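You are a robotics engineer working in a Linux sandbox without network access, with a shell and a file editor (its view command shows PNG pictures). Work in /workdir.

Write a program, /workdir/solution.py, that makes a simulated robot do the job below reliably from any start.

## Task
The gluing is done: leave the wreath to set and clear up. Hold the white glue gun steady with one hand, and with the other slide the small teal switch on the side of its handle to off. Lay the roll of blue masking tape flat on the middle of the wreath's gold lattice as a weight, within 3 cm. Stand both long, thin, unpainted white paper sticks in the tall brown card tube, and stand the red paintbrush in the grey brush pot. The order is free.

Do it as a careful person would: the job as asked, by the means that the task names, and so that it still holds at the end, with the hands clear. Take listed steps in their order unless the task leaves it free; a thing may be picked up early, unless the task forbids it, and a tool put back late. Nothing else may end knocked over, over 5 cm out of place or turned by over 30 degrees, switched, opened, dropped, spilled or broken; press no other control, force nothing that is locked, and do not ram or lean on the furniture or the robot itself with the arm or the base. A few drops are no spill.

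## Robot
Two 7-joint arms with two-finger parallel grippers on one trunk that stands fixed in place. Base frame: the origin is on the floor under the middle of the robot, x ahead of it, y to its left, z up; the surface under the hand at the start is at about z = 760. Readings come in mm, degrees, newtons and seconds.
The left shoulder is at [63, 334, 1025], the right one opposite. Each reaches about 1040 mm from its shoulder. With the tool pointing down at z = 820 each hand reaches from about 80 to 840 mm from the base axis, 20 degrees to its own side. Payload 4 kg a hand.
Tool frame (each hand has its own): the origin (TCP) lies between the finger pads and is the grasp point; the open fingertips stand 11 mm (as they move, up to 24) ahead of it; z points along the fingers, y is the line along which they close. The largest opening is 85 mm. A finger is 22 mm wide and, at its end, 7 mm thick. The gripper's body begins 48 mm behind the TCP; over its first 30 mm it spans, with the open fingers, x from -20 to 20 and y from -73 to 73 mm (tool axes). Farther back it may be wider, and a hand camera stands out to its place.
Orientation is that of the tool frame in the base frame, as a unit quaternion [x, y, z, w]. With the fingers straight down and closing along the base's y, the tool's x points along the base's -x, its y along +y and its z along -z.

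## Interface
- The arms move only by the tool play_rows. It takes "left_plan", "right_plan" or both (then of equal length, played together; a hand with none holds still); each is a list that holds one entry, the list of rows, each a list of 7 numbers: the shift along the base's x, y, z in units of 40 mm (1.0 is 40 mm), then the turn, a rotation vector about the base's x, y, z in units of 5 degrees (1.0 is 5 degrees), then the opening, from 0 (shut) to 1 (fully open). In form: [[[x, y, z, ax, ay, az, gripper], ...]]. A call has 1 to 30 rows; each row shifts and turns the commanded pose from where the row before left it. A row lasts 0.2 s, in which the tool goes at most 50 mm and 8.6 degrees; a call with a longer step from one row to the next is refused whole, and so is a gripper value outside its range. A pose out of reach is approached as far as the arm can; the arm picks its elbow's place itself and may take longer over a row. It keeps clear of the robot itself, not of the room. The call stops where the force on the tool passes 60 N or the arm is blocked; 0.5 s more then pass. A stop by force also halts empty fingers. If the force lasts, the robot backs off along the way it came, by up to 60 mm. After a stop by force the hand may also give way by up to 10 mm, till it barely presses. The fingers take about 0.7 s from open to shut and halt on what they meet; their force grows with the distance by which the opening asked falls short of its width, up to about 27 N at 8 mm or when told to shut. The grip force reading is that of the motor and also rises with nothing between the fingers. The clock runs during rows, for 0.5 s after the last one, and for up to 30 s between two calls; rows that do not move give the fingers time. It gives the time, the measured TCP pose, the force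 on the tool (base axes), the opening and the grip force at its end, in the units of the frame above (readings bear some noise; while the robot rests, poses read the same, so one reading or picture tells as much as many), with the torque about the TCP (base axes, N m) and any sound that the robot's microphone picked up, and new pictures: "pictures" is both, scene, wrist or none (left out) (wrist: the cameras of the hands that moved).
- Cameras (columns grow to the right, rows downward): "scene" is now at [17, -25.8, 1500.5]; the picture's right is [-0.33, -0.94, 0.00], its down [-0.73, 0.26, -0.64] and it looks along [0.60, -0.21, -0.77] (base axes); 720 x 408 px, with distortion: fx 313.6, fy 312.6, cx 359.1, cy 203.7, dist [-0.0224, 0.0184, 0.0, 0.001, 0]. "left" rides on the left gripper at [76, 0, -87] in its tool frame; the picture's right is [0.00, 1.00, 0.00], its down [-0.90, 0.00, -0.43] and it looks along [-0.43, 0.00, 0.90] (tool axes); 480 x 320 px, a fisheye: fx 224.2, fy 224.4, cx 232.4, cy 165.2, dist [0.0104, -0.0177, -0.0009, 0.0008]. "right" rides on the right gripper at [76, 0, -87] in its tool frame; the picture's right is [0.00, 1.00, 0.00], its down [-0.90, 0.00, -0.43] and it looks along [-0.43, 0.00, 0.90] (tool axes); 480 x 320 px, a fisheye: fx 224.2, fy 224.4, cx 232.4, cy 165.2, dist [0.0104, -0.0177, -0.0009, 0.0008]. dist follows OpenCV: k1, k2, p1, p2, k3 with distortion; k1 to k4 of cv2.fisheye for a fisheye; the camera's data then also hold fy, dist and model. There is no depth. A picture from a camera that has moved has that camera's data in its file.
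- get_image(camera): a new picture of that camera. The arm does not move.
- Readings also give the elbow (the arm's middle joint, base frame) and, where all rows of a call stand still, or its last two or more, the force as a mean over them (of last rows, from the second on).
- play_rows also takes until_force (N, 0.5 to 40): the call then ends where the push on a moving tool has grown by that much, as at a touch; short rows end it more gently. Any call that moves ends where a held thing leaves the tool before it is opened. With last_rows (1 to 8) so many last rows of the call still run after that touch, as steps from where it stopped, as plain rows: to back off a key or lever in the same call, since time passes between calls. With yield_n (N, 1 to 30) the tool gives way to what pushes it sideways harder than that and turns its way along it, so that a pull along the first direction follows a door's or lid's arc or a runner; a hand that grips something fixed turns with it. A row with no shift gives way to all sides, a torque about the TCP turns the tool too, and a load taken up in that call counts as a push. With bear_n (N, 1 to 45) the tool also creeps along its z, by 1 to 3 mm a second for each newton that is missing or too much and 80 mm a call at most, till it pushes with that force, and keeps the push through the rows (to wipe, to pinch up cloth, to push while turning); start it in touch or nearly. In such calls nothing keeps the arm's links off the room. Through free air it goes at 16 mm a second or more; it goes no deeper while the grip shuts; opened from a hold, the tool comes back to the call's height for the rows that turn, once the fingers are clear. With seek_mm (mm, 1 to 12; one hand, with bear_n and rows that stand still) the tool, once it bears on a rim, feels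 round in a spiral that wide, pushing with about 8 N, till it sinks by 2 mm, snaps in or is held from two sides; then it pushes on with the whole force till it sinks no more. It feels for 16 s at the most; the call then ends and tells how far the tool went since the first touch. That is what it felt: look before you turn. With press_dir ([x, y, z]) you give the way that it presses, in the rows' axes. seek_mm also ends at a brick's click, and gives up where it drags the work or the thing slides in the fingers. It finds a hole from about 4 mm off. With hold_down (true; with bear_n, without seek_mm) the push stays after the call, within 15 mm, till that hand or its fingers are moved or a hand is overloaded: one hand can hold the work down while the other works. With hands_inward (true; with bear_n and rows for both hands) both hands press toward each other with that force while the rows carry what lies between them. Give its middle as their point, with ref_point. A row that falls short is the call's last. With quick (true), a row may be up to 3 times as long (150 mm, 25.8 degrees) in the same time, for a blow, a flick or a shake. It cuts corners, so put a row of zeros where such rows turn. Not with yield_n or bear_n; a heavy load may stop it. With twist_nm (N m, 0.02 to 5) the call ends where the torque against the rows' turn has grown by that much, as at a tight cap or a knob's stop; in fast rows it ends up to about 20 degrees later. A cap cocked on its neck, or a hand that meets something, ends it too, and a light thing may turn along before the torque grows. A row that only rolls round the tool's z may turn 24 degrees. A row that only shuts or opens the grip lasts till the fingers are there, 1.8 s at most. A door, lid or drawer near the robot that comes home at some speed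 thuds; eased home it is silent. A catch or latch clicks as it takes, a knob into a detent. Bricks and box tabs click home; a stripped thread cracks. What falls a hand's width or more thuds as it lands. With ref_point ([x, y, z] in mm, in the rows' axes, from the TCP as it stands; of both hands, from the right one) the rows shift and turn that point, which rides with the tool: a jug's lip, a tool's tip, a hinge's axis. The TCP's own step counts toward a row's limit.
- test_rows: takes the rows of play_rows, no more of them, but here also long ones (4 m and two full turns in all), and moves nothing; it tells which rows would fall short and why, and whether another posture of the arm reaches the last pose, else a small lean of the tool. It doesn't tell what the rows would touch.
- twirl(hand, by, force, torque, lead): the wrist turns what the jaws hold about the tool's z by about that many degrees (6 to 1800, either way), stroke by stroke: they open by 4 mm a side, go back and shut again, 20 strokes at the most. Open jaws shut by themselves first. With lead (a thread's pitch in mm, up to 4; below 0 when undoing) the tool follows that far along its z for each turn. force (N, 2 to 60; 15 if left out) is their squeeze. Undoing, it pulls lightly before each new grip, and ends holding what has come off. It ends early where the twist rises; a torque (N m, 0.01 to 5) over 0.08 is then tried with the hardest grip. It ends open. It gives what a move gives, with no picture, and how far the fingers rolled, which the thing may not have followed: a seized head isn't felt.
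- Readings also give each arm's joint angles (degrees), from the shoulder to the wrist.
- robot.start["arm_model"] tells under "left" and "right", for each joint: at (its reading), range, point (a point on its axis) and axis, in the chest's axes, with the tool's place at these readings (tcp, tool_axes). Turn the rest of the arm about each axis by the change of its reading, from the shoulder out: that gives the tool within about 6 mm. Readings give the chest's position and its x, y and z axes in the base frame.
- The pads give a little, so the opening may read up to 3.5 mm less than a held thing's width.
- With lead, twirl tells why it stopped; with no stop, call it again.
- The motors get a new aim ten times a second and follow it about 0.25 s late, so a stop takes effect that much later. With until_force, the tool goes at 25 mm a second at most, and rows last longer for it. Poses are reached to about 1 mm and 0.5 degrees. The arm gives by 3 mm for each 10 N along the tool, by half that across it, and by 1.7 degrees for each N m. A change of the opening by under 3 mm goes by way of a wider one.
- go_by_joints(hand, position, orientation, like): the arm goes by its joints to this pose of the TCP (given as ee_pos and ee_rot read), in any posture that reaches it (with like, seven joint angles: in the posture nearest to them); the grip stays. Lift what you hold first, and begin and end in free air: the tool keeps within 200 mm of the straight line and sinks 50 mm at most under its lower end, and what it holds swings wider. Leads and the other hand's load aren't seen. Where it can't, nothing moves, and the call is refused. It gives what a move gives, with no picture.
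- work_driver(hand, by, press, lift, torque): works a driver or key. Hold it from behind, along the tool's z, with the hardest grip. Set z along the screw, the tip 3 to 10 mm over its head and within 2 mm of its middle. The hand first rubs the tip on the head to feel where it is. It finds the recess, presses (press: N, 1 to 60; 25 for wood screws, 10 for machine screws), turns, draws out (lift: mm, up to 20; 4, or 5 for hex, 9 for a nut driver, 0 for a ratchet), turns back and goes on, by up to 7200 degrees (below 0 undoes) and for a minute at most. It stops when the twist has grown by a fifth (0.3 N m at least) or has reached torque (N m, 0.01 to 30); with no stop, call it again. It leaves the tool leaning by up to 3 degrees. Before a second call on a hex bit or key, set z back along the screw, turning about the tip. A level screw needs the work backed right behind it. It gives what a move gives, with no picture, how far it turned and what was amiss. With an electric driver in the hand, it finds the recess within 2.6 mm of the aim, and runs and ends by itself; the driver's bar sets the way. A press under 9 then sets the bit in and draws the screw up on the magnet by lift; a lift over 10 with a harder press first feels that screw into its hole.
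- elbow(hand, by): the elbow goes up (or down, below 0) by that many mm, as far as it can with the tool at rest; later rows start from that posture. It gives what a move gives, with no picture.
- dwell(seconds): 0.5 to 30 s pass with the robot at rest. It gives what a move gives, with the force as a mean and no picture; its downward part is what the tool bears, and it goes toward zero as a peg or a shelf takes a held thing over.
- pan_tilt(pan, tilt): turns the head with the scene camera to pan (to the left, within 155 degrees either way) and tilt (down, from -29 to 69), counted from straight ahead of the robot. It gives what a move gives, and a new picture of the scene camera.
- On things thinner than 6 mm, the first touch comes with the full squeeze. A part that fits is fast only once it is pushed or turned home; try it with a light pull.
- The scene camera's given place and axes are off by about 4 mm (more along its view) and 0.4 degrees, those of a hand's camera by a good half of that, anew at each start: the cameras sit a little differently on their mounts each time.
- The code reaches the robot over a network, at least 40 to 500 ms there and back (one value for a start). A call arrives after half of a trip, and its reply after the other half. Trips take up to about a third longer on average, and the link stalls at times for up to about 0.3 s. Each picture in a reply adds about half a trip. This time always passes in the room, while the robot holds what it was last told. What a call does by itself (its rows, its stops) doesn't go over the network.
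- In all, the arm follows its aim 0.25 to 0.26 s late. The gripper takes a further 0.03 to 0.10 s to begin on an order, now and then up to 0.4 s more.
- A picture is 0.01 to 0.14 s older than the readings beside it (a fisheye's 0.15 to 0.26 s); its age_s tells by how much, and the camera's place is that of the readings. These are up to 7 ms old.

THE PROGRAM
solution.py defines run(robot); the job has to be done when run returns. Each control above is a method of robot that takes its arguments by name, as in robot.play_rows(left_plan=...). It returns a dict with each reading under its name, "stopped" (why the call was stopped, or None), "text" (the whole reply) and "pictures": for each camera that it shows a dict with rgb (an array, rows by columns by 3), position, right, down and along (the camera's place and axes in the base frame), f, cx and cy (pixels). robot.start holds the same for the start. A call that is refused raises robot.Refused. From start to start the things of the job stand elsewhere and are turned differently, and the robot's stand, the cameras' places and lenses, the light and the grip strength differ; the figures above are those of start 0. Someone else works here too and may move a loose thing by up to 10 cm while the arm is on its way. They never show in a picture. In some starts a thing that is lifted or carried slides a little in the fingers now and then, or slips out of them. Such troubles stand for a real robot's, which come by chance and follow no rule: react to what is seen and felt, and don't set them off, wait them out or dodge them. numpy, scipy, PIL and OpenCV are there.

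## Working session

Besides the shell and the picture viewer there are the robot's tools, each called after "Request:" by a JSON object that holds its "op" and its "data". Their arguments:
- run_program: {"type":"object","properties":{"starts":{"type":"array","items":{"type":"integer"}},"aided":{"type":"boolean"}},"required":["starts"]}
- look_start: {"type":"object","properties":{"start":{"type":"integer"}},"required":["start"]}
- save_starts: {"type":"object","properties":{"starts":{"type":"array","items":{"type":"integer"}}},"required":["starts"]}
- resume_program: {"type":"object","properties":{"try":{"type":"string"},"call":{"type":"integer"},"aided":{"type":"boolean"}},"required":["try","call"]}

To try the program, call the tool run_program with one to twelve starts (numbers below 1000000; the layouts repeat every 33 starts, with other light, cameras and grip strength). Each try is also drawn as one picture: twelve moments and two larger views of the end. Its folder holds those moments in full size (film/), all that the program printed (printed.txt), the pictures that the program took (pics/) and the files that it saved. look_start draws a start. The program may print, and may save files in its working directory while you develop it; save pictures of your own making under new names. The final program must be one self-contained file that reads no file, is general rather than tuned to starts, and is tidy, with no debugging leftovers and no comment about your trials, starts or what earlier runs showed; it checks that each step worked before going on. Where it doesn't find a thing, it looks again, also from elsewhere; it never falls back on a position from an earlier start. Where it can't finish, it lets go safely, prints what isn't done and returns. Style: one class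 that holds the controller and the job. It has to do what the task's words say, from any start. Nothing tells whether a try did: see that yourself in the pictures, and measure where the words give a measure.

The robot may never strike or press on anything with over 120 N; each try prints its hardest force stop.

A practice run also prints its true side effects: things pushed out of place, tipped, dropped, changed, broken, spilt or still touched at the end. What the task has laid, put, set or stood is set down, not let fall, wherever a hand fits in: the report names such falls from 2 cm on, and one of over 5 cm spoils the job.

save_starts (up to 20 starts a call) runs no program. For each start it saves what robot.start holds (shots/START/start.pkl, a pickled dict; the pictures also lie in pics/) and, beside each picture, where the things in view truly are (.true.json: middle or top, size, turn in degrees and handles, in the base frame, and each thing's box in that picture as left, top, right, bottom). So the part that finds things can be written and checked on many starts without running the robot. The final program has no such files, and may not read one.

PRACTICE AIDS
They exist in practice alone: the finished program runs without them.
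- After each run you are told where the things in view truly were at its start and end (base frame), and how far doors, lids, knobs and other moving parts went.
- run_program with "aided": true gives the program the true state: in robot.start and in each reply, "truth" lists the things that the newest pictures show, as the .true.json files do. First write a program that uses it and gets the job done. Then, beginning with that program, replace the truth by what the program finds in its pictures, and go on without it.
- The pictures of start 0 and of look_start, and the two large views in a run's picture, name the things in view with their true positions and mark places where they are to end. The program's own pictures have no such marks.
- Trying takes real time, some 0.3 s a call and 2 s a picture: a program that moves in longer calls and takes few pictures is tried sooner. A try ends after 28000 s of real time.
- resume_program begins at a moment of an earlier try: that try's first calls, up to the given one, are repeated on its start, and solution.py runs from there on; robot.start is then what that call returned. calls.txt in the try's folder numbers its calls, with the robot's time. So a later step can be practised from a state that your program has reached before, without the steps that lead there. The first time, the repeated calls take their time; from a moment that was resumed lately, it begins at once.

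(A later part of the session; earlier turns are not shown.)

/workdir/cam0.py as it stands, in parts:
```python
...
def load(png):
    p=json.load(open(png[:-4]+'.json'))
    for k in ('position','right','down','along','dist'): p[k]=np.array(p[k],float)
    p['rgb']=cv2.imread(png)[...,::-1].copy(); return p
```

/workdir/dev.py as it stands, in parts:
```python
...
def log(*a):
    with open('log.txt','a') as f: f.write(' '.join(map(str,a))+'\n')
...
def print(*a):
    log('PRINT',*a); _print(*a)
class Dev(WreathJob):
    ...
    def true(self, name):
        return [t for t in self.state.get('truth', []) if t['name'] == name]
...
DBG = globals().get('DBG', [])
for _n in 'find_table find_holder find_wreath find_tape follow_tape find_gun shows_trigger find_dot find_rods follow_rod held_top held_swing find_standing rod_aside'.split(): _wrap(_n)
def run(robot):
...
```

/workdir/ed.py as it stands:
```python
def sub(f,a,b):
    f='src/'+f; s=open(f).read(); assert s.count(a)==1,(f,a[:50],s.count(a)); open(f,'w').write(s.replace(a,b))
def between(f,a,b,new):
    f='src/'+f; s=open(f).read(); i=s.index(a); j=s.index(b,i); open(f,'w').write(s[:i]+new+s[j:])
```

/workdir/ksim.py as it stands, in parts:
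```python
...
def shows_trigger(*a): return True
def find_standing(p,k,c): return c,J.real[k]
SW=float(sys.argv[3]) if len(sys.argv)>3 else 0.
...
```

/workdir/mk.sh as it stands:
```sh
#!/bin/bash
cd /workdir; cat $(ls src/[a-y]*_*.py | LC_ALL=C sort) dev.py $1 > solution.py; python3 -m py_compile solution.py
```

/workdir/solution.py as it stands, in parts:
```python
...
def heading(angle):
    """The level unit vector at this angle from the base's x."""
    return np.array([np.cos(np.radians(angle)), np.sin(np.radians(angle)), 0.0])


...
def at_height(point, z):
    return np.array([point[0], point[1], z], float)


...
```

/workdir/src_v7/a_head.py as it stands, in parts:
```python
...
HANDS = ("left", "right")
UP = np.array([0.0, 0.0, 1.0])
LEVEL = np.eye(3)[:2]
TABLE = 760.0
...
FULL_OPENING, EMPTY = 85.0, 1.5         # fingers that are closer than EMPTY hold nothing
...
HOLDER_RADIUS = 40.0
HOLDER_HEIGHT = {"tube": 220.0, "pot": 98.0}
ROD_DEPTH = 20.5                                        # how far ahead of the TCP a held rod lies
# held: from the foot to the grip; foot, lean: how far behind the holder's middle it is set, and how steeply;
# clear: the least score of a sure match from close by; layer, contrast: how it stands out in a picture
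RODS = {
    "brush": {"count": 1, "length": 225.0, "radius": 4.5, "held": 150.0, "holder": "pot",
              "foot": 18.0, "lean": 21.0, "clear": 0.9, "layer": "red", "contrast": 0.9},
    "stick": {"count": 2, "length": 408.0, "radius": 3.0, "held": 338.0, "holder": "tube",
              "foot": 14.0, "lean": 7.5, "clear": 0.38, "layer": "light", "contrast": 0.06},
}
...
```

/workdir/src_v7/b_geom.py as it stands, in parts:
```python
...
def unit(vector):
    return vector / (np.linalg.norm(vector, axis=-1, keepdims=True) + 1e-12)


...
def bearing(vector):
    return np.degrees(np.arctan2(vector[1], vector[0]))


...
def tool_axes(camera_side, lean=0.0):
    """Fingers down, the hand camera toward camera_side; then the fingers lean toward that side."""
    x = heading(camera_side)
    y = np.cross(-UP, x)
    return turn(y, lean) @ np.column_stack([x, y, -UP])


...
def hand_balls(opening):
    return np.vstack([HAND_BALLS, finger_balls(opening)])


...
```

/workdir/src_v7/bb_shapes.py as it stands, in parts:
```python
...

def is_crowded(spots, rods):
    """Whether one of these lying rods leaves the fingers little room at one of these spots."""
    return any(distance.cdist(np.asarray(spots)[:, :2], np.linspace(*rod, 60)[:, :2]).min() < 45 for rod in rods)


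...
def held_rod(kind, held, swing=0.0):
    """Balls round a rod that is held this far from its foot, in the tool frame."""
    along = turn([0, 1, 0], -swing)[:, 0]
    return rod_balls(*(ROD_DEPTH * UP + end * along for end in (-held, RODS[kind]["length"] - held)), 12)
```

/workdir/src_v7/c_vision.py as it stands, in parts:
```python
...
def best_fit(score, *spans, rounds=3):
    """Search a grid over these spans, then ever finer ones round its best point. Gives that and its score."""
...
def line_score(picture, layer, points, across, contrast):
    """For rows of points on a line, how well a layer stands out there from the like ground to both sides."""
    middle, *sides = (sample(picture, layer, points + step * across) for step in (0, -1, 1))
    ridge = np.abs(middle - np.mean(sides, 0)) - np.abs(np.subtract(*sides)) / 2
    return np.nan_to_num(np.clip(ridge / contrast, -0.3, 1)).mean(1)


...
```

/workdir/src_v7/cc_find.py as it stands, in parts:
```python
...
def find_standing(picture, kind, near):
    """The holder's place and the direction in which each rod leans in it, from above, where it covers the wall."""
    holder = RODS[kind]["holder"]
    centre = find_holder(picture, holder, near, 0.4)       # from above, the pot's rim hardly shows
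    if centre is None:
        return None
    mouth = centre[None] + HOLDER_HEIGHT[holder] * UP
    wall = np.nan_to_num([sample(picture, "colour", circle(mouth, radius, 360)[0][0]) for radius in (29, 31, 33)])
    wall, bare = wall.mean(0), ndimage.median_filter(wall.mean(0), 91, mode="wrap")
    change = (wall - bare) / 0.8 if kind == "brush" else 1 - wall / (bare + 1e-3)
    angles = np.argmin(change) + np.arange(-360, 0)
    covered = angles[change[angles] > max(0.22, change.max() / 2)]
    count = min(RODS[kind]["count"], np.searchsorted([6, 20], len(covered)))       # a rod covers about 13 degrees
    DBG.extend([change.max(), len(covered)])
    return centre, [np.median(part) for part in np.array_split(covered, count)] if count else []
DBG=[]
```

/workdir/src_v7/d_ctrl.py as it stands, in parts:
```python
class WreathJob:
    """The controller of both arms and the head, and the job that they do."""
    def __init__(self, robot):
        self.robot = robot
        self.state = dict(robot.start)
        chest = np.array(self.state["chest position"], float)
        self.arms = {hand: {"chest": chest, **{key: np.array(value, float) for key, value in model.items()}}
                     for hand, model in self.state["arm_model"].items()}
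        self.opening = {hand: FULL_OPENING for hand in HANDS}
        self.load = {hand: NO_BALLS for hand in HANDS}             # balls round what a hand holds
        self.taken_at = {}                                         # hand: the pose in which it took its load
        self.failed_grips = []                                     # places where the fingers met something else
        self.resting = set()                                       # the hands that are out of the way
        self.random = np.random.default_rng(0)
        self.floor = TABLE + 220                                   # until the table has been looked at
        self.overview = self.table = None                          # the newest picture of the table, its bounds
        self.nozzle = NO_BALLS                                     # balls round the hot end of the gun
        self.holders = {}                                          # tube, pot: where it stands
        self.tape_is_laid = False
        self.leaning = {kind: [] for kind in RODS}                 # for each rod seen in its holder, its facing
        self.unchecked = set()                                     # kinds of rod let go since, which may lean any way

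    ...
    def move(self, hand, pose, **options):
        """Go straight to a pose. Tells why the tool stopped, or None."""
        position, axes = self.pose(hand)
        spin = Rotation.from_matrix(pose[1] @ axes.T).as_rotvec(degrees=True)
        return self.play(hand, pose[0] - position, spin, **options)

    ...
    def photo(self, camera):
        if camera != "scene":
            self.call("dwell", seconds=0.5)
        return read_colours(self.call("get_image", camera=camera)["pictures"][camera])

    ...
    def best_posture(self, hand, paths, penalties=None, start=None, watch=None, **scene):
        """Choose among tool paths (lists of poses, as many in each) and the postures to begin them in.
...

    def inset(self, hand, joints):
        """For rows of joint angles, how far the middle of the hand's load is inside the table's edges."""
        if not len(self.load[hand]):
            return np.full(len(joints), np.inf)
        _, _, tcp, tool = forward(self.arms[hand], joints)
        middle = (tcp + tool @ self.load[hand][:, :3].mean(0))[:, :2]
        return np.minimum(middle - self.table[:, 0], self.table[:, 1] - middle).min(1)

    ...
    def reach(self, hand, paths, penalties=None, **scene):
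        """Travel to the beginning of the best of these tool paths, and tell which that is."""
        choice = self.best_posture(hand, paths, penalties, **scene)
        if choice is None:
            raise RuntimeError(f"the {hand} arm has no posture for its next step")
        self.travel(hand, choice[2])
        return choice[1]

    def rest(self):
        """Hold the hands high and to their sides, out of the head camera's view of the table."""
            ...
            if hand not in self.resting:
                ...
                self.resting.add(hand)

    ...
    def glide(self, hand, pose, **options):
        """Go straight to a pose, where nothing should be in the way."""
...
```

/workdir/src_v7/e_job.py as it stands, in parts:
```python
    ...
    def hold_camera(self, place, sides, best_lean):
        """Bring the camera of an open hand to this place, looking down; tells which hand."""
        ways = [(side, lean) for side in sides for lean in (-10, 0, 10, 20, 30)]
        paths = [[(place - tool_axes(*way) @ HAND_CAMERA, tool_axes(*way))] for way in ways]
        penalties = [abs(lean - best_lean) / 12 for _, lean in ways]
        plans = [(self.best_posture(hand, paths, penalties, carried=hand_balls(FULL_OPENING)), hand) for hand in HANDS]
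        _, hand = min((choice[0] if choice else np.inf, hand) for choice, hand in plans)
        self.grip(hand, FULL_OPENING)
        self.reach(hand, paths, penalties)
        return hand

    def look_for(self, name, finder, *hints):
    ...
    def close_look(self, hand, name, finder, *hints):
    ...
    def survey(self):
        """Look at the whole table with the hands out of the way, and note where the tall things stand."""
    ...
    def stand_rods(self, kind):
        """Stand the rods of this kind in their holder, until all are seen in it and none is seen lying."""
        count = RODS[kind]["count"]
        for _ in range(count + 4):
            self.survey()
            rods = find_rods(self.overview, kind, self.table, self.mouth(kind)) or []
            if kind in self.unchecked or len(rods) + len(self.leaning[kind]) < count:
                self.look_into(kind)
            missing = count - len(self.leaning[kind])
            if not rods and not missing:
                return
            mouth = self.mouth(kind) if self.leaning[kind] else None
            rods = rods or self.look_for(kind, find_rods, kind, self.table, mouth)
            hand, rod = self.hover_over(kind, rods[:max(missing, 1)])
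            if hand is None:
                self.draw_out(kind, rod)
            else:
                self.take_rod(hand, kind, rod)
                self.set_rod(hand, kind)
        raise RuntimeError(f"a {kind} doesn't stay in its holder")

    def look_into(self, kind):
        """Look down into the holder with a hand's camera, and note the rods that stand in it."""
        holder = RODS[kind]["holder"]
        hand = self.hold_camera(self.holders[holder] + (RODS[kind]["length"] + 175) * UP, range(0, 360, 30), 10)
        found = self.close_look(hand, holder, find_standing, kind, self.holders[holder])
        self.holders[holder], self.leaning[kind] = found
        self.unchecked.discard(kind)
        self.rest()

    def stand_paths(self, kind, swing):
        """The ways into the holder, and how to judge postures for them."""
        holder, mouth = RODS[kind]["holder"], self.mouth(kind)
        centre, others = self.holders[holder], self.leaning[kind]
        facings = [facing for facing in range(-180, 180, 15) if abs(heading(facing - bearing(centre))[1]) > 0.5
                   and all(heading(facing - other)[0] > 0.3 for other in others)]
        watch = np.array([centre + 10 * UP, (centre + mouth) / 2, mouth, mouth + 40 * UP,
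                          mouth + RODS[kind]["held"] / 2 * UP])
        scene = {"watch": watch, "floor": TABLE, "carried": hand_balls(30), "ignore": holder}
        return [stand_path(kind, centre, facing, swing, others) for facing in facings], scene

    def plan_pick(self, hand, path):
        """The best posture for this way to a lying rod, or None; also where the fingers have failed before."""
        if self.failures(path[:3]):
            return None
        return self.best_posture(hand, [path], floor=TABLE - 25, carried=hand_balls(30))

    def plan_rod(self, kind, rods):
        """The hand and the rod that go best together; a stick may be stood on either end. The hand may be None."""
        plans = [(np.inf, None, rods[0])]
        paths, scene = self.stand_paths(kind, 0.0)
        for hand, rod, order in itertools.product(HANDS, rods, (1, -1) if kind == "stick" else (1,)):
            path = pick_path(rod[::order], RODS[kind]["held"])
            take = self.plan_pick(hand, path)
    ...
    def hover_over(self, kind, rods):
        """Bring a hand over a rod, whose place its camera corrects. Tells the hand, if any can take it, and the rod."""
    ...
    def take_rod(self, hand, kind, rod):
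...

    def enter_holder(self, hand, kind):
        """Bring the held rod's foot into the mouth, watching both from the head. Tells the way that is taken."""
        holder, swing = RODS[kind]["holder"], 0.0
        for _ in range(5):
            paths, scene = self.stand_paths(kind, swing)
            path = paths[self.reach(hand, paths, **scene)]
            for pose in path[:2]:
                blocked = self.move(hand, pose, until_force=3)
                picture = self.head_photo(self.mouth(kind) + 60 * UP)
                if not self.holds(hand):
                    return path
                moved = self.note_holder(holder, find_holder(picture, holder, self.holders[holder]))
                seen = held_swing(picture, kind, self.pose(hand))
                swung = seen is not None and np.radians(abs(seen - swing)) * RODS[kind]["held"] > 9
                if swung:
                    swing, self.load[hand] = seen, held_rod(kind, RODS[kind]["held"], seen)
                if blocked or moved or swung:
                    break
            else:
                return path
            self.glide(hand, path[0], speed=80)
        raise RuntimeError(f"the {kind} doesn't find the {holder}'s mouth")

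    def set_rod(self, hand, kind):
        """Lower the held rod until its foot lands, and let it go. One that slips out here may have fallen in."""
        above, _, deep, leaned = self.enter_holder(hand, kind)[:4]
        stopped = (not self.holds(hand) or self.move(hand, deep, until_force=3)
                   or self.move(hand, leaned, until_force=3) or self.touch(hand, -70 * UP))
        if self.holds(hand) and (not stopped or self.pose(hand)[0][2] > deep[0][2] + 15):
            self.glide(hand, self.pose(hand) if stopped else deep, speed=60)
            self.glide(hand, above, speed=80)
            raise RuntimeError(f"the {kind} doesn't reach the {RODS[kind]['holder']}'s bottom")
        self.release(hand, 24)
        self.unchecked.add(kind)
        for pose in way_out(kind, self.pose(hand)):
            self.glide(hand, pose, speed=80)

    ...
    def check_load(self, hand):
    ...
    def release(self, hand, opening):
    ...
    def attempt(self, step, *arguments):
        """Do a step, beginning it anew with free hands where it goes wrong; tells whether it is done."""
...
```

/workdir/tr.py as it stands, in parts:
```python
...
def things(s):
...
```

```bash
cd /workdir; python3 - <<'E'
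from ed import *
import glob
def where(t): return [f[4:] for f in glob.glob('src/*.py') if t in open(f).read()][0]
f=where('def is_crowded')
sub(f,'def is_crowded(','''def jammed_path(brush):
    """The way to a brush that lies aslant in the pot, square to it, and on out of the pot with it."""
    along = unit(brush[1] - brush[0])
    axes = tool_axes(bearing(along), np.degrees(np.arcsin(along[2])))
    grip = brush[0] + RODS["brush"]["held"] * along - (ROD_DEPTH - 4) * axes[:, 2]
    return [(grip - back * axes[:, 2] + out * along + rise * UP, axes)
            for back, out, rise in ((120, 0, 0), (30, 0, 0), (0, 0, 0), (0, 12, 0), (0, 12, 100))]


def is_crowded(''')
f=where('def find_standing')
s=open('src/'+f).read()
a='''    return centre, [np.median(part) for part in np.array_split(covered, count)] if count else []
'''
sub(f,a,a+'''

def find_jammed(picture, centre, facing):
    """The ends of the brush that leans this way in the pot, if it lies aslant with its foot caught on the wall."""
    def lines(fits):        # from its facing, its lean and how far it passes by the pot's middle
        facings, leans, aside = np.radians(fits[:, :1]), np.radians(fits[:, 1:2]), fits[:, 2:]
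        outward = np.hstack([np.cos(facings), np.sin(facings)]) @ LEVEL
        along, across = np.sin(leans) * outward + np.cos(leans) * UP, np.cross(UP, outward)
        half_chord = np.sqrt((HOLDER_RADIUS - 6.5) ** 2 - aside ** 2)
        on_rim = centre + (HOLDER_HEIGHT["pot"] + 1) * UP + half_chord * outward + aside * across
        return (part[:, None] for part in (on_rim - 2 * half_chord / np.sin(leans) * along, along, across))

    def score(fits):
        foot, along, across = lines(fits)
        parts = [("red", 40, 130, 0.5), ("red", 130, 168, 0.5), ("red", 174, 235, -0.8), ("tan", 196, 220, 0.5)]
        return sum(weight * line_score(picture, layer, foot + np.linspace([first], [last], 16) * along, 11 * across, 0.9)
                   for layer, first, last, weight in parts)

    fit, quality = best_fit(score, facing + np.arange(-24, 25.0, 2), np.arange(24, 76.0, 2), np.arange(-16, 17.0, 4))
    DBG.extend([quality, *fit])
    foot, along, _ = (part[0] for part in lines(fit[None]))
    return foot + [[0], [RODS["brush"]["length"]]] * along if quality > 0.6 and fit[1] > STANDING_LEAN else None
''')
f=where('ROD_DEPTH = 20.5')
sub(f,'''# held: from the foot''','''STANDING_LEAN = 40.0                                    # a brush that leans more doesn't reach the pot's floor
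# held: from the foot''')
f='e_job.py'
sub(f,'''                self.look_into(kind)
            missing''','''                jammed = self.look_into(kind)
                if jammed is not None:
                    self.set_rod(self.take_jammed(jammed), kind)
                    continue
            missing''')
between(f,'    def look_into','    def stand_paths','''    def look_into(self, kind):
        """Look down into the holder from a hand, and note the rods that stand in it. Tells a jammed brush, if any."""
        holder = RODS[kind]["holder"]
        hand = self.hold_camera(self.holders[holder] + (RODS[kind]["length"] + 175) * UP, range(0, 360, 30), 10)
        centre, facings = self.close_look(hand, holder, find_standing, kind, self.holders[holder])
        jammed = find_jammed(self.photo(hand), centre, facings[0]) if kind == "brush" and facings else None
        self.holders[holder], self.leaning[kind] = centre, facings if jammed is None else []
        self.unchecked.discard(kind)
        self.rest()
        return jammed

    def take_jammed(self, brush):
        """Take the brush out of the pot in which it lies aslant; tells the hand."""
        plans = [(self.best_posture(hand, [jammed_path(brush)], carried=hand_balls(40)), hand) for hand in HANDS]
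        _, hand = min((choice[0] if choice else np.inf, hand) for choice, hand in plans)
        self.grip(hand, 40)
        self.floor = brush[1, 2]                                   # the arm comes from above the brush
        self.reach(hand, [jammed_path(brush)], floor=TABLE)
        self.floor = TABLE + 25
        path = jammed_path(self.close_look(hand, "brush", find_jammed, self.holders["pot"], bearing(brush[1] - brush[0])))
        self.glide(hand, path[1], speed=80)
        if self.move(hand, path[2], until_force=3) or not 3.5 < self.grip(hand, 0) < 11:
            self.release(hand, 40)
            self.glide(hand, path[0])
            raise RuntimeError("the fingers missed the brush")
        self.load[hand], self.taken_at[hand] = held_rod("brush", RODS["brush"]["held"]), self.pose(hand)
        for pose in path[3:]:
            self.glide(hand, pose, speed=60)
        self.check_load(hand)
        return hand

''')
E
sed -i 's/find_standing rod_aside/find_standing rod_aside find_jammed/' dev.py
grep -n "TABLE + 25" src/*.py; tail -c 120 src/d_ctrl.py | cat -A | tail -5; head -c 100 src/e_job.py | cat -A; ./final.sh; sed -n 1,40p ksim.py; ls *.py | tr '\n' ' '
```

```text
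src/e_job.py:47:        self.floor = TABLE + 25
src/e_job.py:248:        self.floor = TABLE + 25
e(hand, pose, **options)$
        if stopped:$
            raise RuntimeError(f"the {hand} hand was stopped: {stopped}")$
$
$
    # ------------------------------------------------------------ looking$
$
    def views(self):$
  solution.py: 692: 121
solution.py: 1215: 122
1468 solution.py
# kinematic dry run of the whole job with true places
import sys, pickle, time, numpy as np, glob
exec(''.join(open(f).read() for f in sorted(glob.glob('src/[a-y]*_*.py'))))
from tr import things
def ends(t):
    d = heading(t['yaw']) * t['size'][0] / 2
    return np.array([np.array(t['centre']) - d, np.array(t['centre']) + d])
class Fake:
    class Refused(Exception): pass
    def __init__(s,n):
        s.start=pickle.load(open(f'shots/{n}/start.pkl','rb')); T=list(things(n).values()); g=lambda n:[t for t in T if t['name']==n]
        t=g('glue gun')[0]; a=t['yaw']+90; gx=t['centre']; s.gun_x,s.gun_y=gx[:2]
        s.gun=dict(switch=at_height(np.array(gx) + turn(UP, a) @ [15.5, 47.7, 0], SWITCH_TOP), angle=a); s.slid=0
        s.hold={'tube':at_height(g('tall card tube')[0]['centre'],TABLE),'pot':at_height(g('brush pot')[0]['centre'],TABLE)}
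        s.tape=np.array(g('masking tape')[0]['centre'])-[0,0,12]; s.mid=np.array(g('lattice')[0]['top'])
        s.rods={'brush':[ends(t) for t in g('art brush') if abs(t['centre'][1]-gx[1]-237)>8],'stick':[ends(t) for t in g('unpainted paper stick')]}
        s.legs=0; s.maxz=0; s.len=0
class K(WreathJob):
    def put(s,hand,j):
        _,_,p,A=forward(s.arms[hand],j); s.state[hand+'_joint angles']=list(j); s.state[hand+'_ee_pos']=p[0]; s.state[hand+'_ee_rot']=Rotation.from_matrix(A[0]).as_quat()
        s.robot.maxz=max(s.robot.maxz,p[0][2])
    def call(s,c,**a):
        if c=='go_by_joints': s.robot.len+=np.linalg.norm(a['like']-s.joints(a['hand'])); s.put(a['hand'],np.array(a['like'])); s.robot.legs+=1
        return {'stopped':None}
    def play(s,hand,shift=(0,0,0),spin=(0,0,0),**k):
        p,A=s.pose(hand); j,ok=converge(s.arms[hand],s.joints(hand)[None],p+shift,(Rotation.from_rotvec(spin,degrees=True).as_matrix()@A)[None],12)
        if not ok[0] or s.joint_room(hand,j)[0]<0: print('   short',hand,np.round(p),np.round(shift),np.round(j))
        s.put(hand,j[0])
    def touch(s,hand,shift,**k): s.play(hand,np.array(shift)*0.5); s.robot.slid+=abs(shift[2])<1; return True
    def photo(s,c): return None
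    def grip(s,hand,o):
        s.opening[hand]=o; s.state[hand+'_grasp_force']=20; s.state[hand+'_gripper_width']=o or getattr(s,'next',{'left':38,'right':0})[hand]; return s.width(hand)
    def take_tape(s,*a): s.next={h:20 for h in HANDS}; r=WreathJob.take_tape(s,*a); s.robot.tape=s.robot.mid; return r
    def take_rod(s,hand,kind,rod):
        s.next={h:6 for h in HANDS}; s.kind=kind; WreathJob.take_rod(s,hand,kind,rod); s.log.append(hand[0])
        s.robot.rods[kind]=[e for e in s.robot.rods[kind] if np.linalg.norm(e.mean(0)-rod.mean(0))>5]
    def route(s,hand,goal):
        t0=time.time(); r=WreathJob.route(s,hand,goal)
        if len(s.load[hand]) and 0:
            pts=[s.joints(hand)]+r; q=np.vstack([np.linspace(a,b,20) for a,b in zip(pts,pts[1:])]); i=s.inset(hand,q)
aided.py base.py cam0.py cand.py cev.py chk.py data.py dev.py dev_v1.py ed.py ev1.py ev10.py ev11.py ev12.py ev13.py ev14.py ev15.py ev16.py ev16b.py ev17.py ev18.py ev2.py ev3.py ev4.py ev5.py ev6.py ev7.py ev8.py ev9.py exp1.py exp2.py exp3.py exp4.py exp5.py exp6.py final_v1.py final_v2.py final_v3.py final_v4.py ht.py ht2.py ht3.py kin0.py ksim.py ksim2.py ksim3.py m1.py m2.py m3.py m4.py m5.py m6.py mont.py movers.py over.py plan_all.py plan_gun.py plan_rest.py pots.py recs.py show.py solution.py t1.py t2.py t3.py t4.py t5.py t6.py t7.py t8.py t9.py t_draw.py t_rods.py tr.py vis.py wedge.py 
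```

```bash
cd /workdir; python3 - <<'E'
from ed import *
import glob
def where(t): return [f[4:] for f in glob.glob('src/*.py') if t in open(f).read()][0]
f=where('def find_jammed')
between(f,'        parts = [("red", 40, 130','\n\n    fit, quality = best_fit(score, facing','''        return sum(weight * line_score(picture, layer, foot + np.linspace(*part, 16)[:, None] * along, 11 * across, 0.9)
                   for layer, part, weight in (("red", (40, 130), 0.5), ("red", (130, 168), 0.5),
                                               ("red", (174, 235), -0.8), ("tan", (196, 220), 0.5)))''')
f='e_job.py'
between(f,'        self.floor = brush[1, 2]','        self.glide(hand, path[1], speed=80)','''        floor, self.floor = self.floor, brush[1, 2]                # the arm stays above the brush on its way
        self.reach(hand, [jammed_path(brush)], floor=floor)
        self.floor = floor
        brush = self.close_look(hand, "brush", find_jammed, self.holders["pot"], bearing(brush[1] - brush[0]))
        path = jammed_path(brush)
''')
s=open('src/d_ctrl.py').read(); open('src/d_ctrl.py','w').write(s.rstrip('\n')+'\n')
E
./final.sh; python3 - <<'E'
L=open('/workdir/solution.py').read().split('\n')
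print([i+1 for i in range(2,len(L)) if L[i].startswith('    ') and L[i-1]=='' and L[i-2]==''])
E
cat > wreach.py <<'E'
import sys,pickle,numpy as np
exec(open('solution.py').read())
from tr import things
from multiprocessing import Pool
def job(n):
    class F: start=pickle.load(open(f'shots/{n}/start.pkl','rb'))
    J=WreathJob(F); T=list(things(n).values()); g=lambda k:[t for t in T if t['name']==k][0]
    J.holders={'tube':at_height(g('tall card tube')['centre'],TABLE),'pot':at_height(g('brush pot')['centre'],TABLE)}; J.floor=TABLE+25
    J.state['left_joint angles']=[-17,9,27,59,-3,92,-3]; J.state['right_joint angles']=[-25,12,17,58,-3,93,7]
    bad=[]
    for lean in (42,52,62):
      for facing in range(0,360,30):
        o=heading(facing); l=np.radians(lean); al=np.sin(l)*o+np.cos(l)*UP
        foot=J.holders['pot']+99*UP+33.5*o-67/np.sin(l)*al
        b=foot+[[0],[225]]*al
        if not any(J.best_posture(h,[jammed_path(b)],carried=hand_balls(40)) for h in HANDS): bad.append((lean,facing))
    return n,J.holders['pot'][:2].round(),bad
with Pool(6) as P:
    R=P.map(job,range(33))
print(sum(len(r[2]) for r in R),'of',33*36)
for r in R:
    if r[2]: print(*r)
E
python3 wreach.py
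```

```text
1468 solution.py
[]
166 of 1188
0 [347. 162.] [(42, 300), (42, 330)]
1 [398. 404.] [(42, 0), (42, 180), (42, 210), (42, 330), (52, 0)]
2 [442. 505.] [(42, 30), (42, 180), (42, 210), (42, 240), (52, 180), (52, 210)]
3 [365. 355.] [(42, 0), (42, 180), (42, 330), (52, 0), (52, 330)]
4 [307. 275.] [(42, 0), (42, 300), (42, 330), (52, 0), (52, 300), (52, 330), (62, 330)]
5 [334. 392.] [(42, 0), (42, 30), (42, 330), (52, 0), (52, 30), (52, 330)]
6 [338.  40.] [(42, 0)]
7 [408. 336.] [(42, 0), (42, 180), (42, 210), (42, 330), (52, 0)]
8 [439. 479.] [(42, 0), (42, 30), (42, 180), (42, 210), (42, 240), (52, 210)]
9 [377. 281.] [(42, 0), (42, 180), (42, 300), (42, 330), (52, 330)]
10 [353. 501.] [(42, 0), (42, 30), (42, 60), (42, 210), (52, 30)]
11 [406. 185.] [(42, 180), (42, 330)]
12 [343. 309.] [(42, 0), (42, 300), (42, 330), (52, 0), (52, 330)]
13 [426. 548.] [(42, 30), (42, 180), (42, 210), (42, 240), (52, 210)]
14 [440. 263.] [(42, 150), (42, 180), (42, 210), (42, 330)]
15 [506. 454.] [(42, 150), (42, 180), (42, 210), (42, 240), (52, 180), (52, 210)]
16 [440. 331.] [(42, 0), (42, 150), (42, 180), (42, 210), (42, 330), (52, 180)]
17 [355. 331.] [(42, 0), (42, 180), (42, 330), (52, 0), (52, 330)]
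18 [466. 383.] [(42, 0), (42, 150), (42, 180), (42, 210), (52, 180)]
19 [517. 463.] [(42, 150), (42, 180), (42, 210), (42, 240), (52, 180), (52, 210)]
20 [431. 331.] [(42, 0), (42, 150), (42, 180), (42, 210), (42, 330)]
21 [461. 418.] [(42, 0), (42, 30), (42, 150), (42, 180), (42, 210), (52, 180), (52, 210)]
22 [495. 507.] [(42, 150), (42, 180), (42, 210), (42, 240), (52, 180), (52, 210), (52, 240)]
23 [416. 482.] [(42, 0), (42, 30), (42, 180), (42, 210), (42, 240), (52, 210)]
24 [432. 355.] [(42, 0), (42, 150), (42, 180), (42, 210), (42, 330)]
25 [327. 314.] [(42, 0), (42, 300), (42, 330), (52, 0), (52, 300), (52, 330), (62, 0)]
26 [348. 350.] [(42, 0), (42, 330), (52, 0), (52, 330)]
27 [349. 358.] [(42, 0), (42, 330), (52, 0), (52, 330)]
28 [398. 554.] [(42, 30), (42, 60), (42, 180), (42, 210), (42, 240), (52, 210)]
29 [380. 314.] [(42, 0), (42, 180), (42, 330), (52, 0), (52, 330)]
30 [404. 470.] [(42, 0), (42, 30), (42, 180), (42, 210)]
31 [425. 399.] [(42, 0), (42, 180), (42, 210)]
32 [337. 262.] [(42, 0), (42, 300), (42, 330), (52, 0), (52, 300), (52, 330)]
```

```bash
cd /workdir; python3 - <<'E'
from ed import *
import glob
def where(t): return [f[4:] for f in glob.glob('src/*.py') if t in open(f).read()][0]
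f=where('def jammed_path')
between(f,'def jammed_path','    grip = brush[0]','''def jammed_path(brush, swing):
    """The way to a brush that lies aslant in the pot, this far from square to it, and on out of the pot with it."""
    along = unit(brush[1] - brush[0])
    axes = tool_axes(bearing(along), np.degrees(np.arcsin(along[2])) + swing)
''')
f='e_job.py'
sub(f,'self.set_rod(self.take_jammed(jammed), kind)','self.restand_brush(jammed)')
between(f,'    def take_jammed','    def stand_paths','''    def restand_brush(self, brush):
        """Take the brush out of the pot in which it lies aslant, and stand it there anew."""
        swings, penalties = (0, -15, -30), (0, 2, 4)
        paths = [jammed_path(brush, swing) for swing in swings]
        hand = self.best_hand(paths, penalties, carried=hand_balls(40))
        self.grip(hand, 40)
        floor, self.floor = self.floor, brush[1, 2]                # the arm stays above the brush on its way
        swing = swings[self.reach(hand, paths, penalties, floor=floor)]
        self.floor = floor
        brush = self.close_look(hand, "brush", find_jammed, self.holders["pot"], bearing(brush[1] - brush[0]))
        path = jammed_path(brush, swing)
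        self.glide(hand, path[1], speed=80)
        if self.move(hand, path[2], until_force=3) or not 3.5 < self.grip(hand, 0) < 11:
            self.release(hand, 40)
            self.glide(hand, path[0])
            raise RuntimeError("the fingers missed the brush")
        self.load[hand], self.taken_at[hand] = held_rod("brush", RODS["brush"]["held"], swing), self.pose(hand)
        for pose in path[3:]:
            self.glide(hand, pose, speed=60)
        self.check_load(hand)
        self.set_rod(hand, "brush", swing)

''')
sub(f,'def enter_holder(self, hand, kind):','def enter_holder(self, hand, kind, swing):')
sub(f,'holder, swing = RODS[kind]["holder"], 0.0','holder = RODS[kind]["holder"]')
sub(f,'def set_rod(self, hand, kind):','def set_rod(self, hand, kind, swing=0.0):')
sub(f,'self.enter_holder(hand, kind)[:4]','self.enter_holder(hand, kind, swing)[:4]')
sub(f,'''        plans = [(self.best_posture(hand, paths, penalties, carried=hand_balls(FULL_OPENING)), hand) for hand in HANDS]
        _, hand = min((choice[0] if choice else np.inf, hand) for choice, hand in plans)
''','''        hand = self.best_hand(paths, penalties, carried=hand_balls(FULL_OPENING))
''')
sub('d_ctrl.py','    def inset(self','''    def best_hand(self, paths, penalties, **scene):
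        plans = [(self.best_posture(hand, paths, penalties, **scene), hand) for hand in HANDS]
        return min((choice[0] if choice else np.inf, hand) for choice, hand in plans)[1]

    def inset(self''')
E
./final.sh; sed -i 's/\[jammed_path(b)\]/[jammed_path(b,s) for s in (0,-15,-30)]/' wreach.py; python3 wreach.py
cat > x_resume.py <<'E'

def run(robot):
    log(list(robot.start))
    if 'arm_model' not in robot.start:
        robot.start['arm_model'] = ARM
    j = Dev(robot); j.unchecked.add('brush')
    print(j.attempt(j.stand_rods, 'brush'))
E
python3 - <<'E'
import pickle
s=pickle.load(open('/workdir/shots/30/start.pkl','rb'))
import numpy as np
m={h:{k:np.array(v).tolist() for k,v in d.items()} for h,d in s['arm_model'].items()}
open('/workdir/x_resume.py','a').write('\nARM = '+repr(m)+'\n')
E
./mk.sh x_resume.py
```

```text
1472 solution.py
0 of 1188
```

Request:
{"op": "resume_program", "data": {"try": "034_start1053", "call": 100, "aided": true}}

```text
start 1053: the program crashed; ended at 217 s after 0 calls; force stops 0; side effects: none; picture: runs/035_start1053/film.png
truly, at the start (base frame, mm): glue gun middle [628.0, 286.0, 779.0], turned -89.0 degrees; masking tape middle [843.0, -342.0, 772.0], turned 105.0 degrees; lattice top [834.0, 12.0, 788.0], turned -90.0 degrees; unpainted paper stick middle [370.0, -91.0, 763.0], turned 92.0 degrees; tall card tube middle [513.0, -397.0, 870.0], turned 157.0 degrees; unpainted paper stick middle [441.0, 20.0, 763.0], turned -92.0 degrees; art brush middle [486.0, 18.0, 765.0], turned 94.0 degrees; brush pot middle [404.0, 470.0, 809.0], turned -34.0 degrees
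truly, at the end (base frame, mm): glue gun middle [630.0, 289.0, 778.0], turned -88.0 degrees; masking tape middle [842.0, 13.0, 801.0], turned 141.0 degrees; lattice top [834.0, 12.0, 788.0], turned -90.0 degrees; unpainted paper stick middle [370.0, -91.0, 763.0], turned 92.0 degrees; tall card tube middle [513.0, -397.0, 870.0], turned 157.0 degrees; unpainted paper stick middle [441.0, 20.0, 763.0], turned -92.0 degrees; art brush middle [376.0, 421.0, 876.0], turned -122.0 degrees; brush pot middle [404.0, 470.0, 809.0], turned -34.0 degrees
truly, parts that move: first fern leaf tip turns from -60 (shut) to 60 (open) degrees: -0 at the start, -0 to -0 on the way, -0 at the end; first fern leaf middle turns from -60 (shut) to 60 (open) degrees: 0 at the start, 0 to 0 on the way, 0 at the end; second fern leaf tip turns from -60 (shut) to 60 (open) degrees: -0 at the start, -0 to -0 on the way, -0 at the end; second fern leaf middle turns from -60 (shut) to 60 (open) degrees: -0 at the start, -0 to -0 on the way, -0 at the end; third fern leaf middle turns from -60 (shut) to 60 (open) degrees: 0 at the start, 0 to 0 on the way, 0 at the end; glue gun trigger turns from 0 (shut) to 20 (open) degrees: -0 at the start, -0 to -0 on the way, -0 at the end; wire stand turns from 0 (shut) to 115 (open) degrees: 0 at the start, 0 to 0 on the way, 0 at the end; fifth tuft of red petals turns from -35 (shut) to 65 (open) degrees: 0 at the start, 0 to 0 on the way, 0 at the end
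Traceback (most recent call last):
  File "solution.py", line 1545, in run
    print(j.attempt(j.stand_rods, 'brush'))
          ~~~~~~~~~^^^^^^^^^^^^^^^^^^^^^^^
  File "solution.py", line 1467, in attempt
    step(*arguments)
    ~~~~^^^^^^^^^^^^
  File "solution.py", line 1192, in stand_rods
    self.survey()
    ~~~~~~~~~~~^^
  File "solution.py", line 1024, in survey
    self.rest()
    ~~~~~~~~~^^
  File "solution.py", line 971, in rest
    self.reach(hand, [[(np.array([420.0, side * 620.0, 1270.0]), tool_axes(camera_side, lean))]
    ~~~~~~~~~~^^^^^^^^^^^^^^^^^^^^^^^^^^^^^^^^^^^^^^^^^^^^^^^^^^^^^^^^^^^^^^^^^^^^^^^^^^^^^^^^^
  File "solution.py", line 961, in reach
    choice = self.best_posture(hand, paths, penalties, **scene)
  File "solution.py", line 861, in best_posture
    gap = np.minimum(gap, self.clearance(hand, joints, **scene))
                          ~~~~~~~~~~~~~~^^^^^^^^^^^^^^^^^^^^^^^
  File "solution.py", line 821, in clearance
    outer = np.minimum(self.gaps(hand, centres, radii, **scene), np.min(bounds, 0) - radii).min(1)
                       ~~~~~~~~~^^^^^^^^^^^^^^^^^^^^^^^^^^^^^^^
  File "solution.py", line 798, in gaps
    rods = [rod_balls(*resting_rod(kind, self.holders[RODS[kind]["holder"]], facing), 20)
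                                         ~~~~~~~~~~~~^^^^^^^^^^^^^^^^^^^^^^
KeyError: 'pot'
```

```bash
cd /workdir; sed -i "s/; j.unchecked.add('brush')//" x_resume.py; ./mk.sh x_resume.py
```

```text
(no output)
```

Request:
{"op": "resume_program", "data": {"try": "034_start1053", "call": 100, "aided": true}}

```text
start 1053: the program ran to its end; ended at 393 s after 84 calls; force stops 0; side effects: none; picture: runs/036_start1053/film.png
truly, at the start (base frame, mm): glue gun middle [628.0, 286.0, 779.0], turned -89.0 degrees; masking tape middle [843.0, -342.0, 772.0], turned 105.0 degrees; lattice top [834.0, 12.0, 788.0], turned -90.0 degrees; unpainted paper stick middle [370.0, -91.0, 763.0], turned 92.0 degrees; tall card tube middle [513.0, -397.0, 870.0], turned 157.0 degrees; unpainted paper stick middle [441.0, 20.0, 763.0], turned -92.0 degrees; art brush middle [486.0, 18.0, 765.0], turned 94.0 degrees; brush pot middle [404.0, 470.0, 809.0], turned -34.0 degrees
truly, at the end (base frame, mm): glue gun middle [630.0, 289.0, 778.0], turned -88.0 degrees; glue gun switch middle [642.0, 344.0, 792.0], slid to -0.0 (shut 0.0, open 7.0); masking tape middle [842.0, 13.0, 801.0], turned 141.0 degrees; lattice top [834.0, 12.0, 788.0], turned -90.0 degrees; unpainted paper stick middle [370.0, -91.0, 763.0], turned 92.0 degrees; tall card tube middle [513.0, -397.0, 870.0], turned 157.0 degrees; unpainted paper stick middle [441.0, 20.0, 763.0], turned -92.0 degrees; art brush middle [416.0, 441.0, 856.0], turned -68.0 degrees; brush pot middle [403.0, 469.0, 809.0], turned -34.0 degrees
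truly, parts that move: glue gun trigger turns from 0 (shut) to 20 (open) degrees: -0 at the start, -0 to -0 on the way, -0 at the end; wire stand turns from 0 (shut) to 115 (open) degrees: 0 at the start, 0 to 0 on the way, 0 at the end; fitted glue stick slides from 0 (shut) to 88 (open) mm: 22 at the start, 22 to 22 on the way, 22 at the end; glue gun switch slides from 0 (shut) to 7 (open) mm: -0 at the start, -0 to -0 on the way, -0 at the end; wire hanging loop turns from 0 (shut) to 120 (open) degrees: -0 at the start, -0 to -0 on the way, -0 at the end
stand_rods: the left arm was stopped: stopped (left hand): the held thing left the tool; the commanded pose is now the measured one
True
```

```bash
cd /workdir; cut -c1-180 $(ls -d runs/* | tail -1)/log.txt | tail -n +2
```

```text
#1 t=218.4 go_b r [420.5, -620.1, 1270.0] F[0.6, 0.7, -0.3] w24.2 g0.1  dq=2.5 dp=0.5 J[-16, 9, 28, 59, -3, 93, -3]
#2 t=219.6 go_b l [420.2, 620.1, 1270.4] F[0.2, 0.5, 0.2] w60.7 g0.1  dq=1.7 dp=0.5 J[-75, 16, -59, 57, 22, 96, -20]
  ? 1 head find_table  [[302,1100],[-820,750]] q
  ? 1 head find_holder tube [519,-399,760] q 0.91
  ? 1 head find_holder pot [404,470,760] q 0.85
  ? 1 head find_rods brush None q
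#5 t=227.2 play l [420.2, 620.1, 1270.4] F[-0.4, 0.1, -0.3] w85.3 g0.0 
#6 t=229.7 go_b l [425.6, 518.1, 1165.2] F[0.1, -0.7, 0.7] w85.3 g0.0  dq=4.3 dp=0.4 J[-82, 13, -74, 81, 20, 84, -43]
#7 t=232.1 go_b l [373.9, 417.5, 1061.0] F[1.2, -0.1, 0.9] w85.3 g0.1  dq=1.5 dp=0.6 J[-93, 13, -97, 105, 23, 73, -70]
  ? 2 hand find_holder pot [400,470,760] q 0.64
  ? 2 hand find_standing brush [400,470,760] ; -120.5 q 0.64 0.68 10.00
  ? 3 hand find_jammed  [[418,499],[328,347]] q 1.39 -120.72 51.63 0.44
#12 t=238.7 go_b l [425.9, 517.9, 1168.3] F[0.4, 0.0, 0.4] w85.3 g0.1  dq=4.0 dp=0.7 J[-83, 13, -75, 81, 20, 84, -43]
#13 t=240.9 go_b l [420.2, 619.9, 1270.2] F[-0.1, 0.2, -0.2] w85.3 g0.0  dq=1.8 dp=0.3 J[-75, 16, -59, 57, 22, 95, -20]
#14 t=242.8 play l [420.3, 619.8, 1269.9] F[-0.5, 0.1, 0.8] w40.6 g0.1 
#15 t=247.8 go_b l [430.2, 563.4, 1114.7] F[-0.4, -0.7, 0.4] w40.6 g0.0  dq=0.8 dp=0.2 J[-68, 30, -55, 66, 14, 98, 56]
#16 t=252.6 go_b l [400.9, 470.6, 1006.6] F[-0.2, 0.8, -0.4] w40.6 g0.0  dq=0.5 dp=0.6 J[-61, 46, -53, 76, 7, 101, 130]
  ? 4 hand find_jammed  [[422,496],[336,353]] q 1.40 -120.72 47.93 4.89
#19 t=256.8 play l [379.9, 428.4, 935.1] F[0.6, -0.1, 1.1] w40.6 g0.1 
#20 t=258.9 play l [370.9, 409.6, 912.5] F[0.5, -0.5, -0.1] w40.6 g0.1 {'until_force': 3}
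#21 t=261.2 play l [371.0, 409.8, 912.8] F[-0.5, 0.4, -0.3] w9.3 g22.8 
#22 t=262.3 play l [364.1, 401.9, 918.6] F[0.3, -0.4, 0.8] w9.3 g22.6 
#23 t=265.0 play l [367.6, 402.2, 1021.9] F[0.4, 0.2, -0.2] w9.3 g22.1 
#24 t=267.4 go_b l [488.1, 373.7, 1115.1] F[-0.1, -0.7, -0.4] w9.3 g23.1  dq=0.6 dp=0.9 J[-68, 43, -58, 80, -24, 86, 133]
#25 t=269.8 go_b l [390.1, 488.1, 1053.0] F[-0.6, -0.2, -0.3] w9.3 g22.7  dq=0.5 dp=0.2 J[-96, 57, -47, 103, -40, 83, 133]
#26 t=270.9 play l [390.2, 488.1, 1052.9] F[0.1, -0.6, 0.3] w9.3 g23.1 {'until_force': 3}
  ? 5 head find_holder pot [404,471,760] q 0.89
  ? 5 head held_swing brush 6.8 q 0.95
#29 t=274.8 play l [390.3, 486.8, 1052.6] F[0.2, 0.1, -0.2] w9.3 g22.8 
#30 t=276.7 go_b l [413.9, 552.7, 1083.9] F[0.5, -0.1, -0.6] w0.0 g15.7  dq=0.3 dp=0.3 J[-99, 64, -57, 90, -36, 85, 136]
#31 t=277.7 go_b l [413.8, 552.8, 1083.8] F[0.0, -0.8, 0.6] w0.0 g16.3  dq=13.2 dp=76.7 J[-99, 64, -57, 90, -36, 85, 136] LIKE[-101, 68, -58, 103, -35, 78, 127] STOP stopped (left 
PRINT stand_rods: the left arm was stopped: stopped (left hand): the held thing left the tool; the commanded pose is now the measured one
#32 t=279.4 play l [413.9, 552.7, 1083.7] F[-0.5, 0.0, 0.4] w21.9 g0.1 
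#33 t=282.3 go_b l [407.9, 565.3, 1096.5] F[0.0, -0.7, -0.1] w21.9 g0.1  dq=0.5 dp=0.1 J[-90, 42, -68, 73, -2, 92, 145]
#34 t=285.1 go_b l [420.0, 619.5, 1270.4] F[-0.3, -1.0, -0.9] w21.9 g0.1  dq=1.9 dp=0.6 J[-81, 21, -77, 57, 33, 99, 153]
  ? 6 head find_table  [[302,1100],[-820,750]] q
  ? 6 head find_holder tube [520,-399,760] q 0.90
  ? 6 head find_holder pot [402,467,760] q 0.88
  ? 6 head find_rods brush None q
#37 t=293.3 play l [419.9, 619.7, 1270.0] F[-0.4, 0.3, 0.8] w85.0 g0.2 
#38 t=296.7 go_b l [400.3, 530.1, 1061.0] F[0.5, -0.1, 0.1] w85.0 g0.0  dq=1.0 dp=0.2 J[-71, 23, -51, 84, 9, 84, 111]
  ? 7 hand find_holder pot [406,472,760] q 0.65
  ? 7 hand find_standing brush [406,472,760] ;  q 0.65 0.01 0.00
#41 t=302.0 go_b l [420.0, 620.3, 1270.3] F[-1.0, -0.4, 0.2] w85.0 g0.1  dq=1.8 dp=0.4 J[-81, 21, -77, 57, 33, 99, 153]
  ? 8 head find_rods brush [[422,553],[563,378]] q 1.00
#42 t=305.5 play l [419.9, 620.0, 1270.5] F[-0.4, 0.4, 0.0] w30.2 g0.1 
#43 t=309.6 go_b l [509.8, 564.4, 1091.8] F[0.1, 0.1, 0.1] w30.2 g0.1  dq=3.0 dp=0.2 J[-63, 31, -64, 75, 34, 82, 94]
#44 t=313.7 go_b l [515.6, 436.8, 903.9] F[-0.2, -0.5, -0.7] w30.2 g0.1  dq=2.8 dp=0.4 J[-46, 41, -54, 93, 36, 65, 33]
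  ? 9 hand follow_rod brush [[425,557],[560,377]] q 1.49
#47 t=317.5 play l [515.3, 436.1, 904.2] F[-0.5, 0.8, 0.6] w30.2 g0.1 
#48 t=322.6 play l [514.0, 437.7, 797.1] F[-0.6, 0.4, 0.4] w30.2 g0.0 {'until_force': 3}
#49 t=325.0 play l [514.4, 438.3, 783.5] F[-0.5, -0.1, 0.4] w30.2 g0.0 {'until_force': 2.0} touch
#50 t=326.0 play l [514.3, 438.3, 784.7] F[-0.1, 0.3, -0.7] w30.2 g0.2 
#51 t=327.9 play l [514.5, 437.2, 784.7] F[0.2, -0.4, -0.5] w9.4 g23.0 
#52 t=330.0 play l [514.4, 438.2, 900.9] F[0.5, -0.1, 0.4] w9.4 g22.2 
  ? 10 hand held_top brush 79.0 q 1.00
#55 t=334.3 go_b l [494.4, 536.1, 926.1] F[-0.6, 0.2, 0.2] w9.4 g22.6  dq=1.4 dp=0.2 J[-62, 42, -55, 88, 27, 66, 56]
#56 t=336.4 go_b l [610.7, 501.3, 996.2] F[1.3, -0.8, 0.0] w9.4 g22.7  dq=1.4 dp=0.9 J[-74, 63, -74, 78, 8, 58, 75]
#57 t=338.7 go_b l [476.4, 434.3, 1108.5] F[1.2, -0.1, 0.1] w9.4 g22.9  dq=0.5 dp=0.8 J[-93, 80, -88, 98, -16, 59, 94]
#58 t=340.6 go_b l [395.2, 489.7, 1053.3] F[0.1, 0.3, -0.3] w9.4 g22.9  dq=0.2 dp=0.4 J[-107, 83, -85, 102, -8, 66, 97]
#59 t=341.6 play l [395.2, 488.8, 1052.9] F[-0.3, -0.4, 0.1] w9.4 g22.4 {'until_force': 3}
  ? 11 head find_holder pot [404,470,760] q 0.87
  ? 11 head held_swing brush -3.1 q 0.93
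#62 t=348.5 play l [396.3, 490.3, 972.6] F[-0.4, -0.4, 0.7] w9.4 g23.1 {'until_force': 3}
  ? 12 head find_holder pot [404,471,760] q 0.88
  ? 12 head held_swing brush -2.3 q 0.84
#65 t=352.3 play l [396.5, 488.5, 954.4] F[-0.1, -0.2, -0.1] w9.4 g22.6 {'until_force': 3}
#66 t=354.8 play l [412.9, 458.2, 937.1] F[-0.4, 0.5, -0.1] w9.4 g23.1 {'until_force': 3}
#67 t=358.2 play l [413.3, 458.1, 906.5] F[0.7, -0.7, 0.0] w9.4 g22.7 {'until_force': 2.0} touch
#68 t=359.9 play l [413.5, 458.5, 906.7] F[-0.1, 0.1, -0.6] w24.1 g0.1 
#69 t=361.8 play l [377.6, 520.5, 932.8] F[0.1, 0.1, 0.6] w24.1 g0.1 
#70 t=363.9 play l [382.2, 516.9, 1013.3] F[0.4, -0.3, -0.3] w24.1 g0.1 
#71 t=366.2 go_b l [454.7, 590.1, 1094.5] F[1.0, 1.0, -0.7] w24.1 g0.1  dq=1.0 dp=0.5 J[-95, 54, -76, 75, -4, 80, 74]
#72 t=368.2 go_b l [509.3, 591.7, 1250.6] F[0.0, 0.0, -0.2] w24.1 g0.0  dq=1.8 dp=0.5 J[-84, 38, -66, 53, -11, 90, 55]
#73 t=370.4 go_b l [419.7, 620.0, 1270.4] F[0.4, 0.2, -0.4] w24.1 g0.0  dq=1.3 dp=0.5 J[-77, 18, -48, 51, 3, 99, 33]
  ? 13 head find_table  [[302,1100],[-820,748]] q
  ? 13 head find_holder tube [520,-399,760] q 0.91
  ? 13 head find_holder pot [402,468,760] q 0.85
  ? 13 head find_rods brush None q
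#76 t=378.3 play l [419.9, 619.9, 1270.2] F[0.1, -0.7, 0.3] w85.2 g0.0 
#77 t=380.7 go_b l [402.6, 569.0, 1172.5] F[-0.7, 0.3, -0.4] w85.2 g0.0  dq=2.7 dp=0.5 J[-89, 14, -59, 76, 1, 85, 48]
#78 t=382.9 go_b l [354.1, 501.5, 1061.0] F[0.8, 0.0, -0.3] w85.2 g0.1  dq=2.2 dp=0.3 J[-103, 9, -73, 102, 0, 71, 61]
  ? 14 hand find_holder pot [404,473,760] q 0.65
  ? 14 hand find_standing brush [404,473,760] ; -68.5 q 0.65 0.76 10.00
  ? 15 hand find_jammed  None q 1.40 -65.61 34.22 -1.63
#83 t=390.0 go_b l [398.1, 576.6, 1160.0] F[0.0, 0.3, -0.5] w85.2 g0.0  dq=3.1 dp=0.5 J[-77, 9, -46, 80, 4, 82, 26]
#84 t=392.9 go_b l [420.1, 619.9, 1270.6] F[-0.2, 0.2, 0.7] w85.2 g0.1  dq=1.5 dp=0.6 J[-54, 10, -23, 58, 8, 93, -11]
PRINT True
```

```bash
cd /workdir; python3 - <<'E'
from ed import *
import glob
def where(t): return [f[4:] for f in glob.glob('src/*.py') if t in open(f).read()][0]
f=where('def find_jammed')
sub(f,'def find_jammed(picture, centre, facing):','def find_jammed(picture, centre, facing, least_lean=STANDING_LEAN):')
sub(f,'fit[1] > STANDING_LEAN','fit[1] > least_lean')
sub('e_job.py','self.holders["pot"], bearing(brush[1] - brush[0]))','self.holders["pot"], bearing(brush[1] - brush[0]), 0)')
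E
cat > x_jam.py <<'E'

def run(robot):
    j = Dev(robot); rng = np.random.default_rng(int(abs(robot.start['left_ee_pos'][0]) * 10))
    j.survey()
    rods = j.look_for('brush', find_rods, 'brush', j.table, None)
    hand, rod = j.hover_over('brush', rods[:1]); j.take_rod(hand, 'brush', rod)
    pot = at_height(j.true('brush pot')[0]['centre'], TABLE) if j.true('brush pot') else j.holders['pot']
    for _ in range(30):
        facing, lean = rng.uniform(0, 360), rng.uniform(46, 58)
        o = heading(facing); l = np.radians(lean); al = np.sin(l) * o + np.cos(l) * UP
        foot = pot + 100 * UP + 33.5 * o - 66 / np.sin(l) * al
        axes = tool_axes(facing, 90 - lean); g = foot + 150 * al - ROD_DEPTH * axes[:, 2]
        path = [(g + s, axes) for s in (12 * al + 100 * UP, 12 * al, 0, -100 * axes[:, 2])]
        if j.best_posture(hand, [path], floor=TABLE, ignore='pot', carried=hand_balls(30)): break
    print('jam', hand, round(facing), round(lean))
    j.reach(hand, [path], floor=TABLE, ignore='pot', carried=hand_balls(30))
    j.glide(hand, path[0]); j.glide(hand, path[1], speed=60); j.glide(hand, path[2], speed=30)
    j.release(hand, 30); j.glide(hand, path[3]); j.unchecked.add('brush')
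    log('=====')
    print(j.attempt(j.stand_rods, 'brush'))
E
./mk.sh x_jam.py
```

```text
(no output)
```

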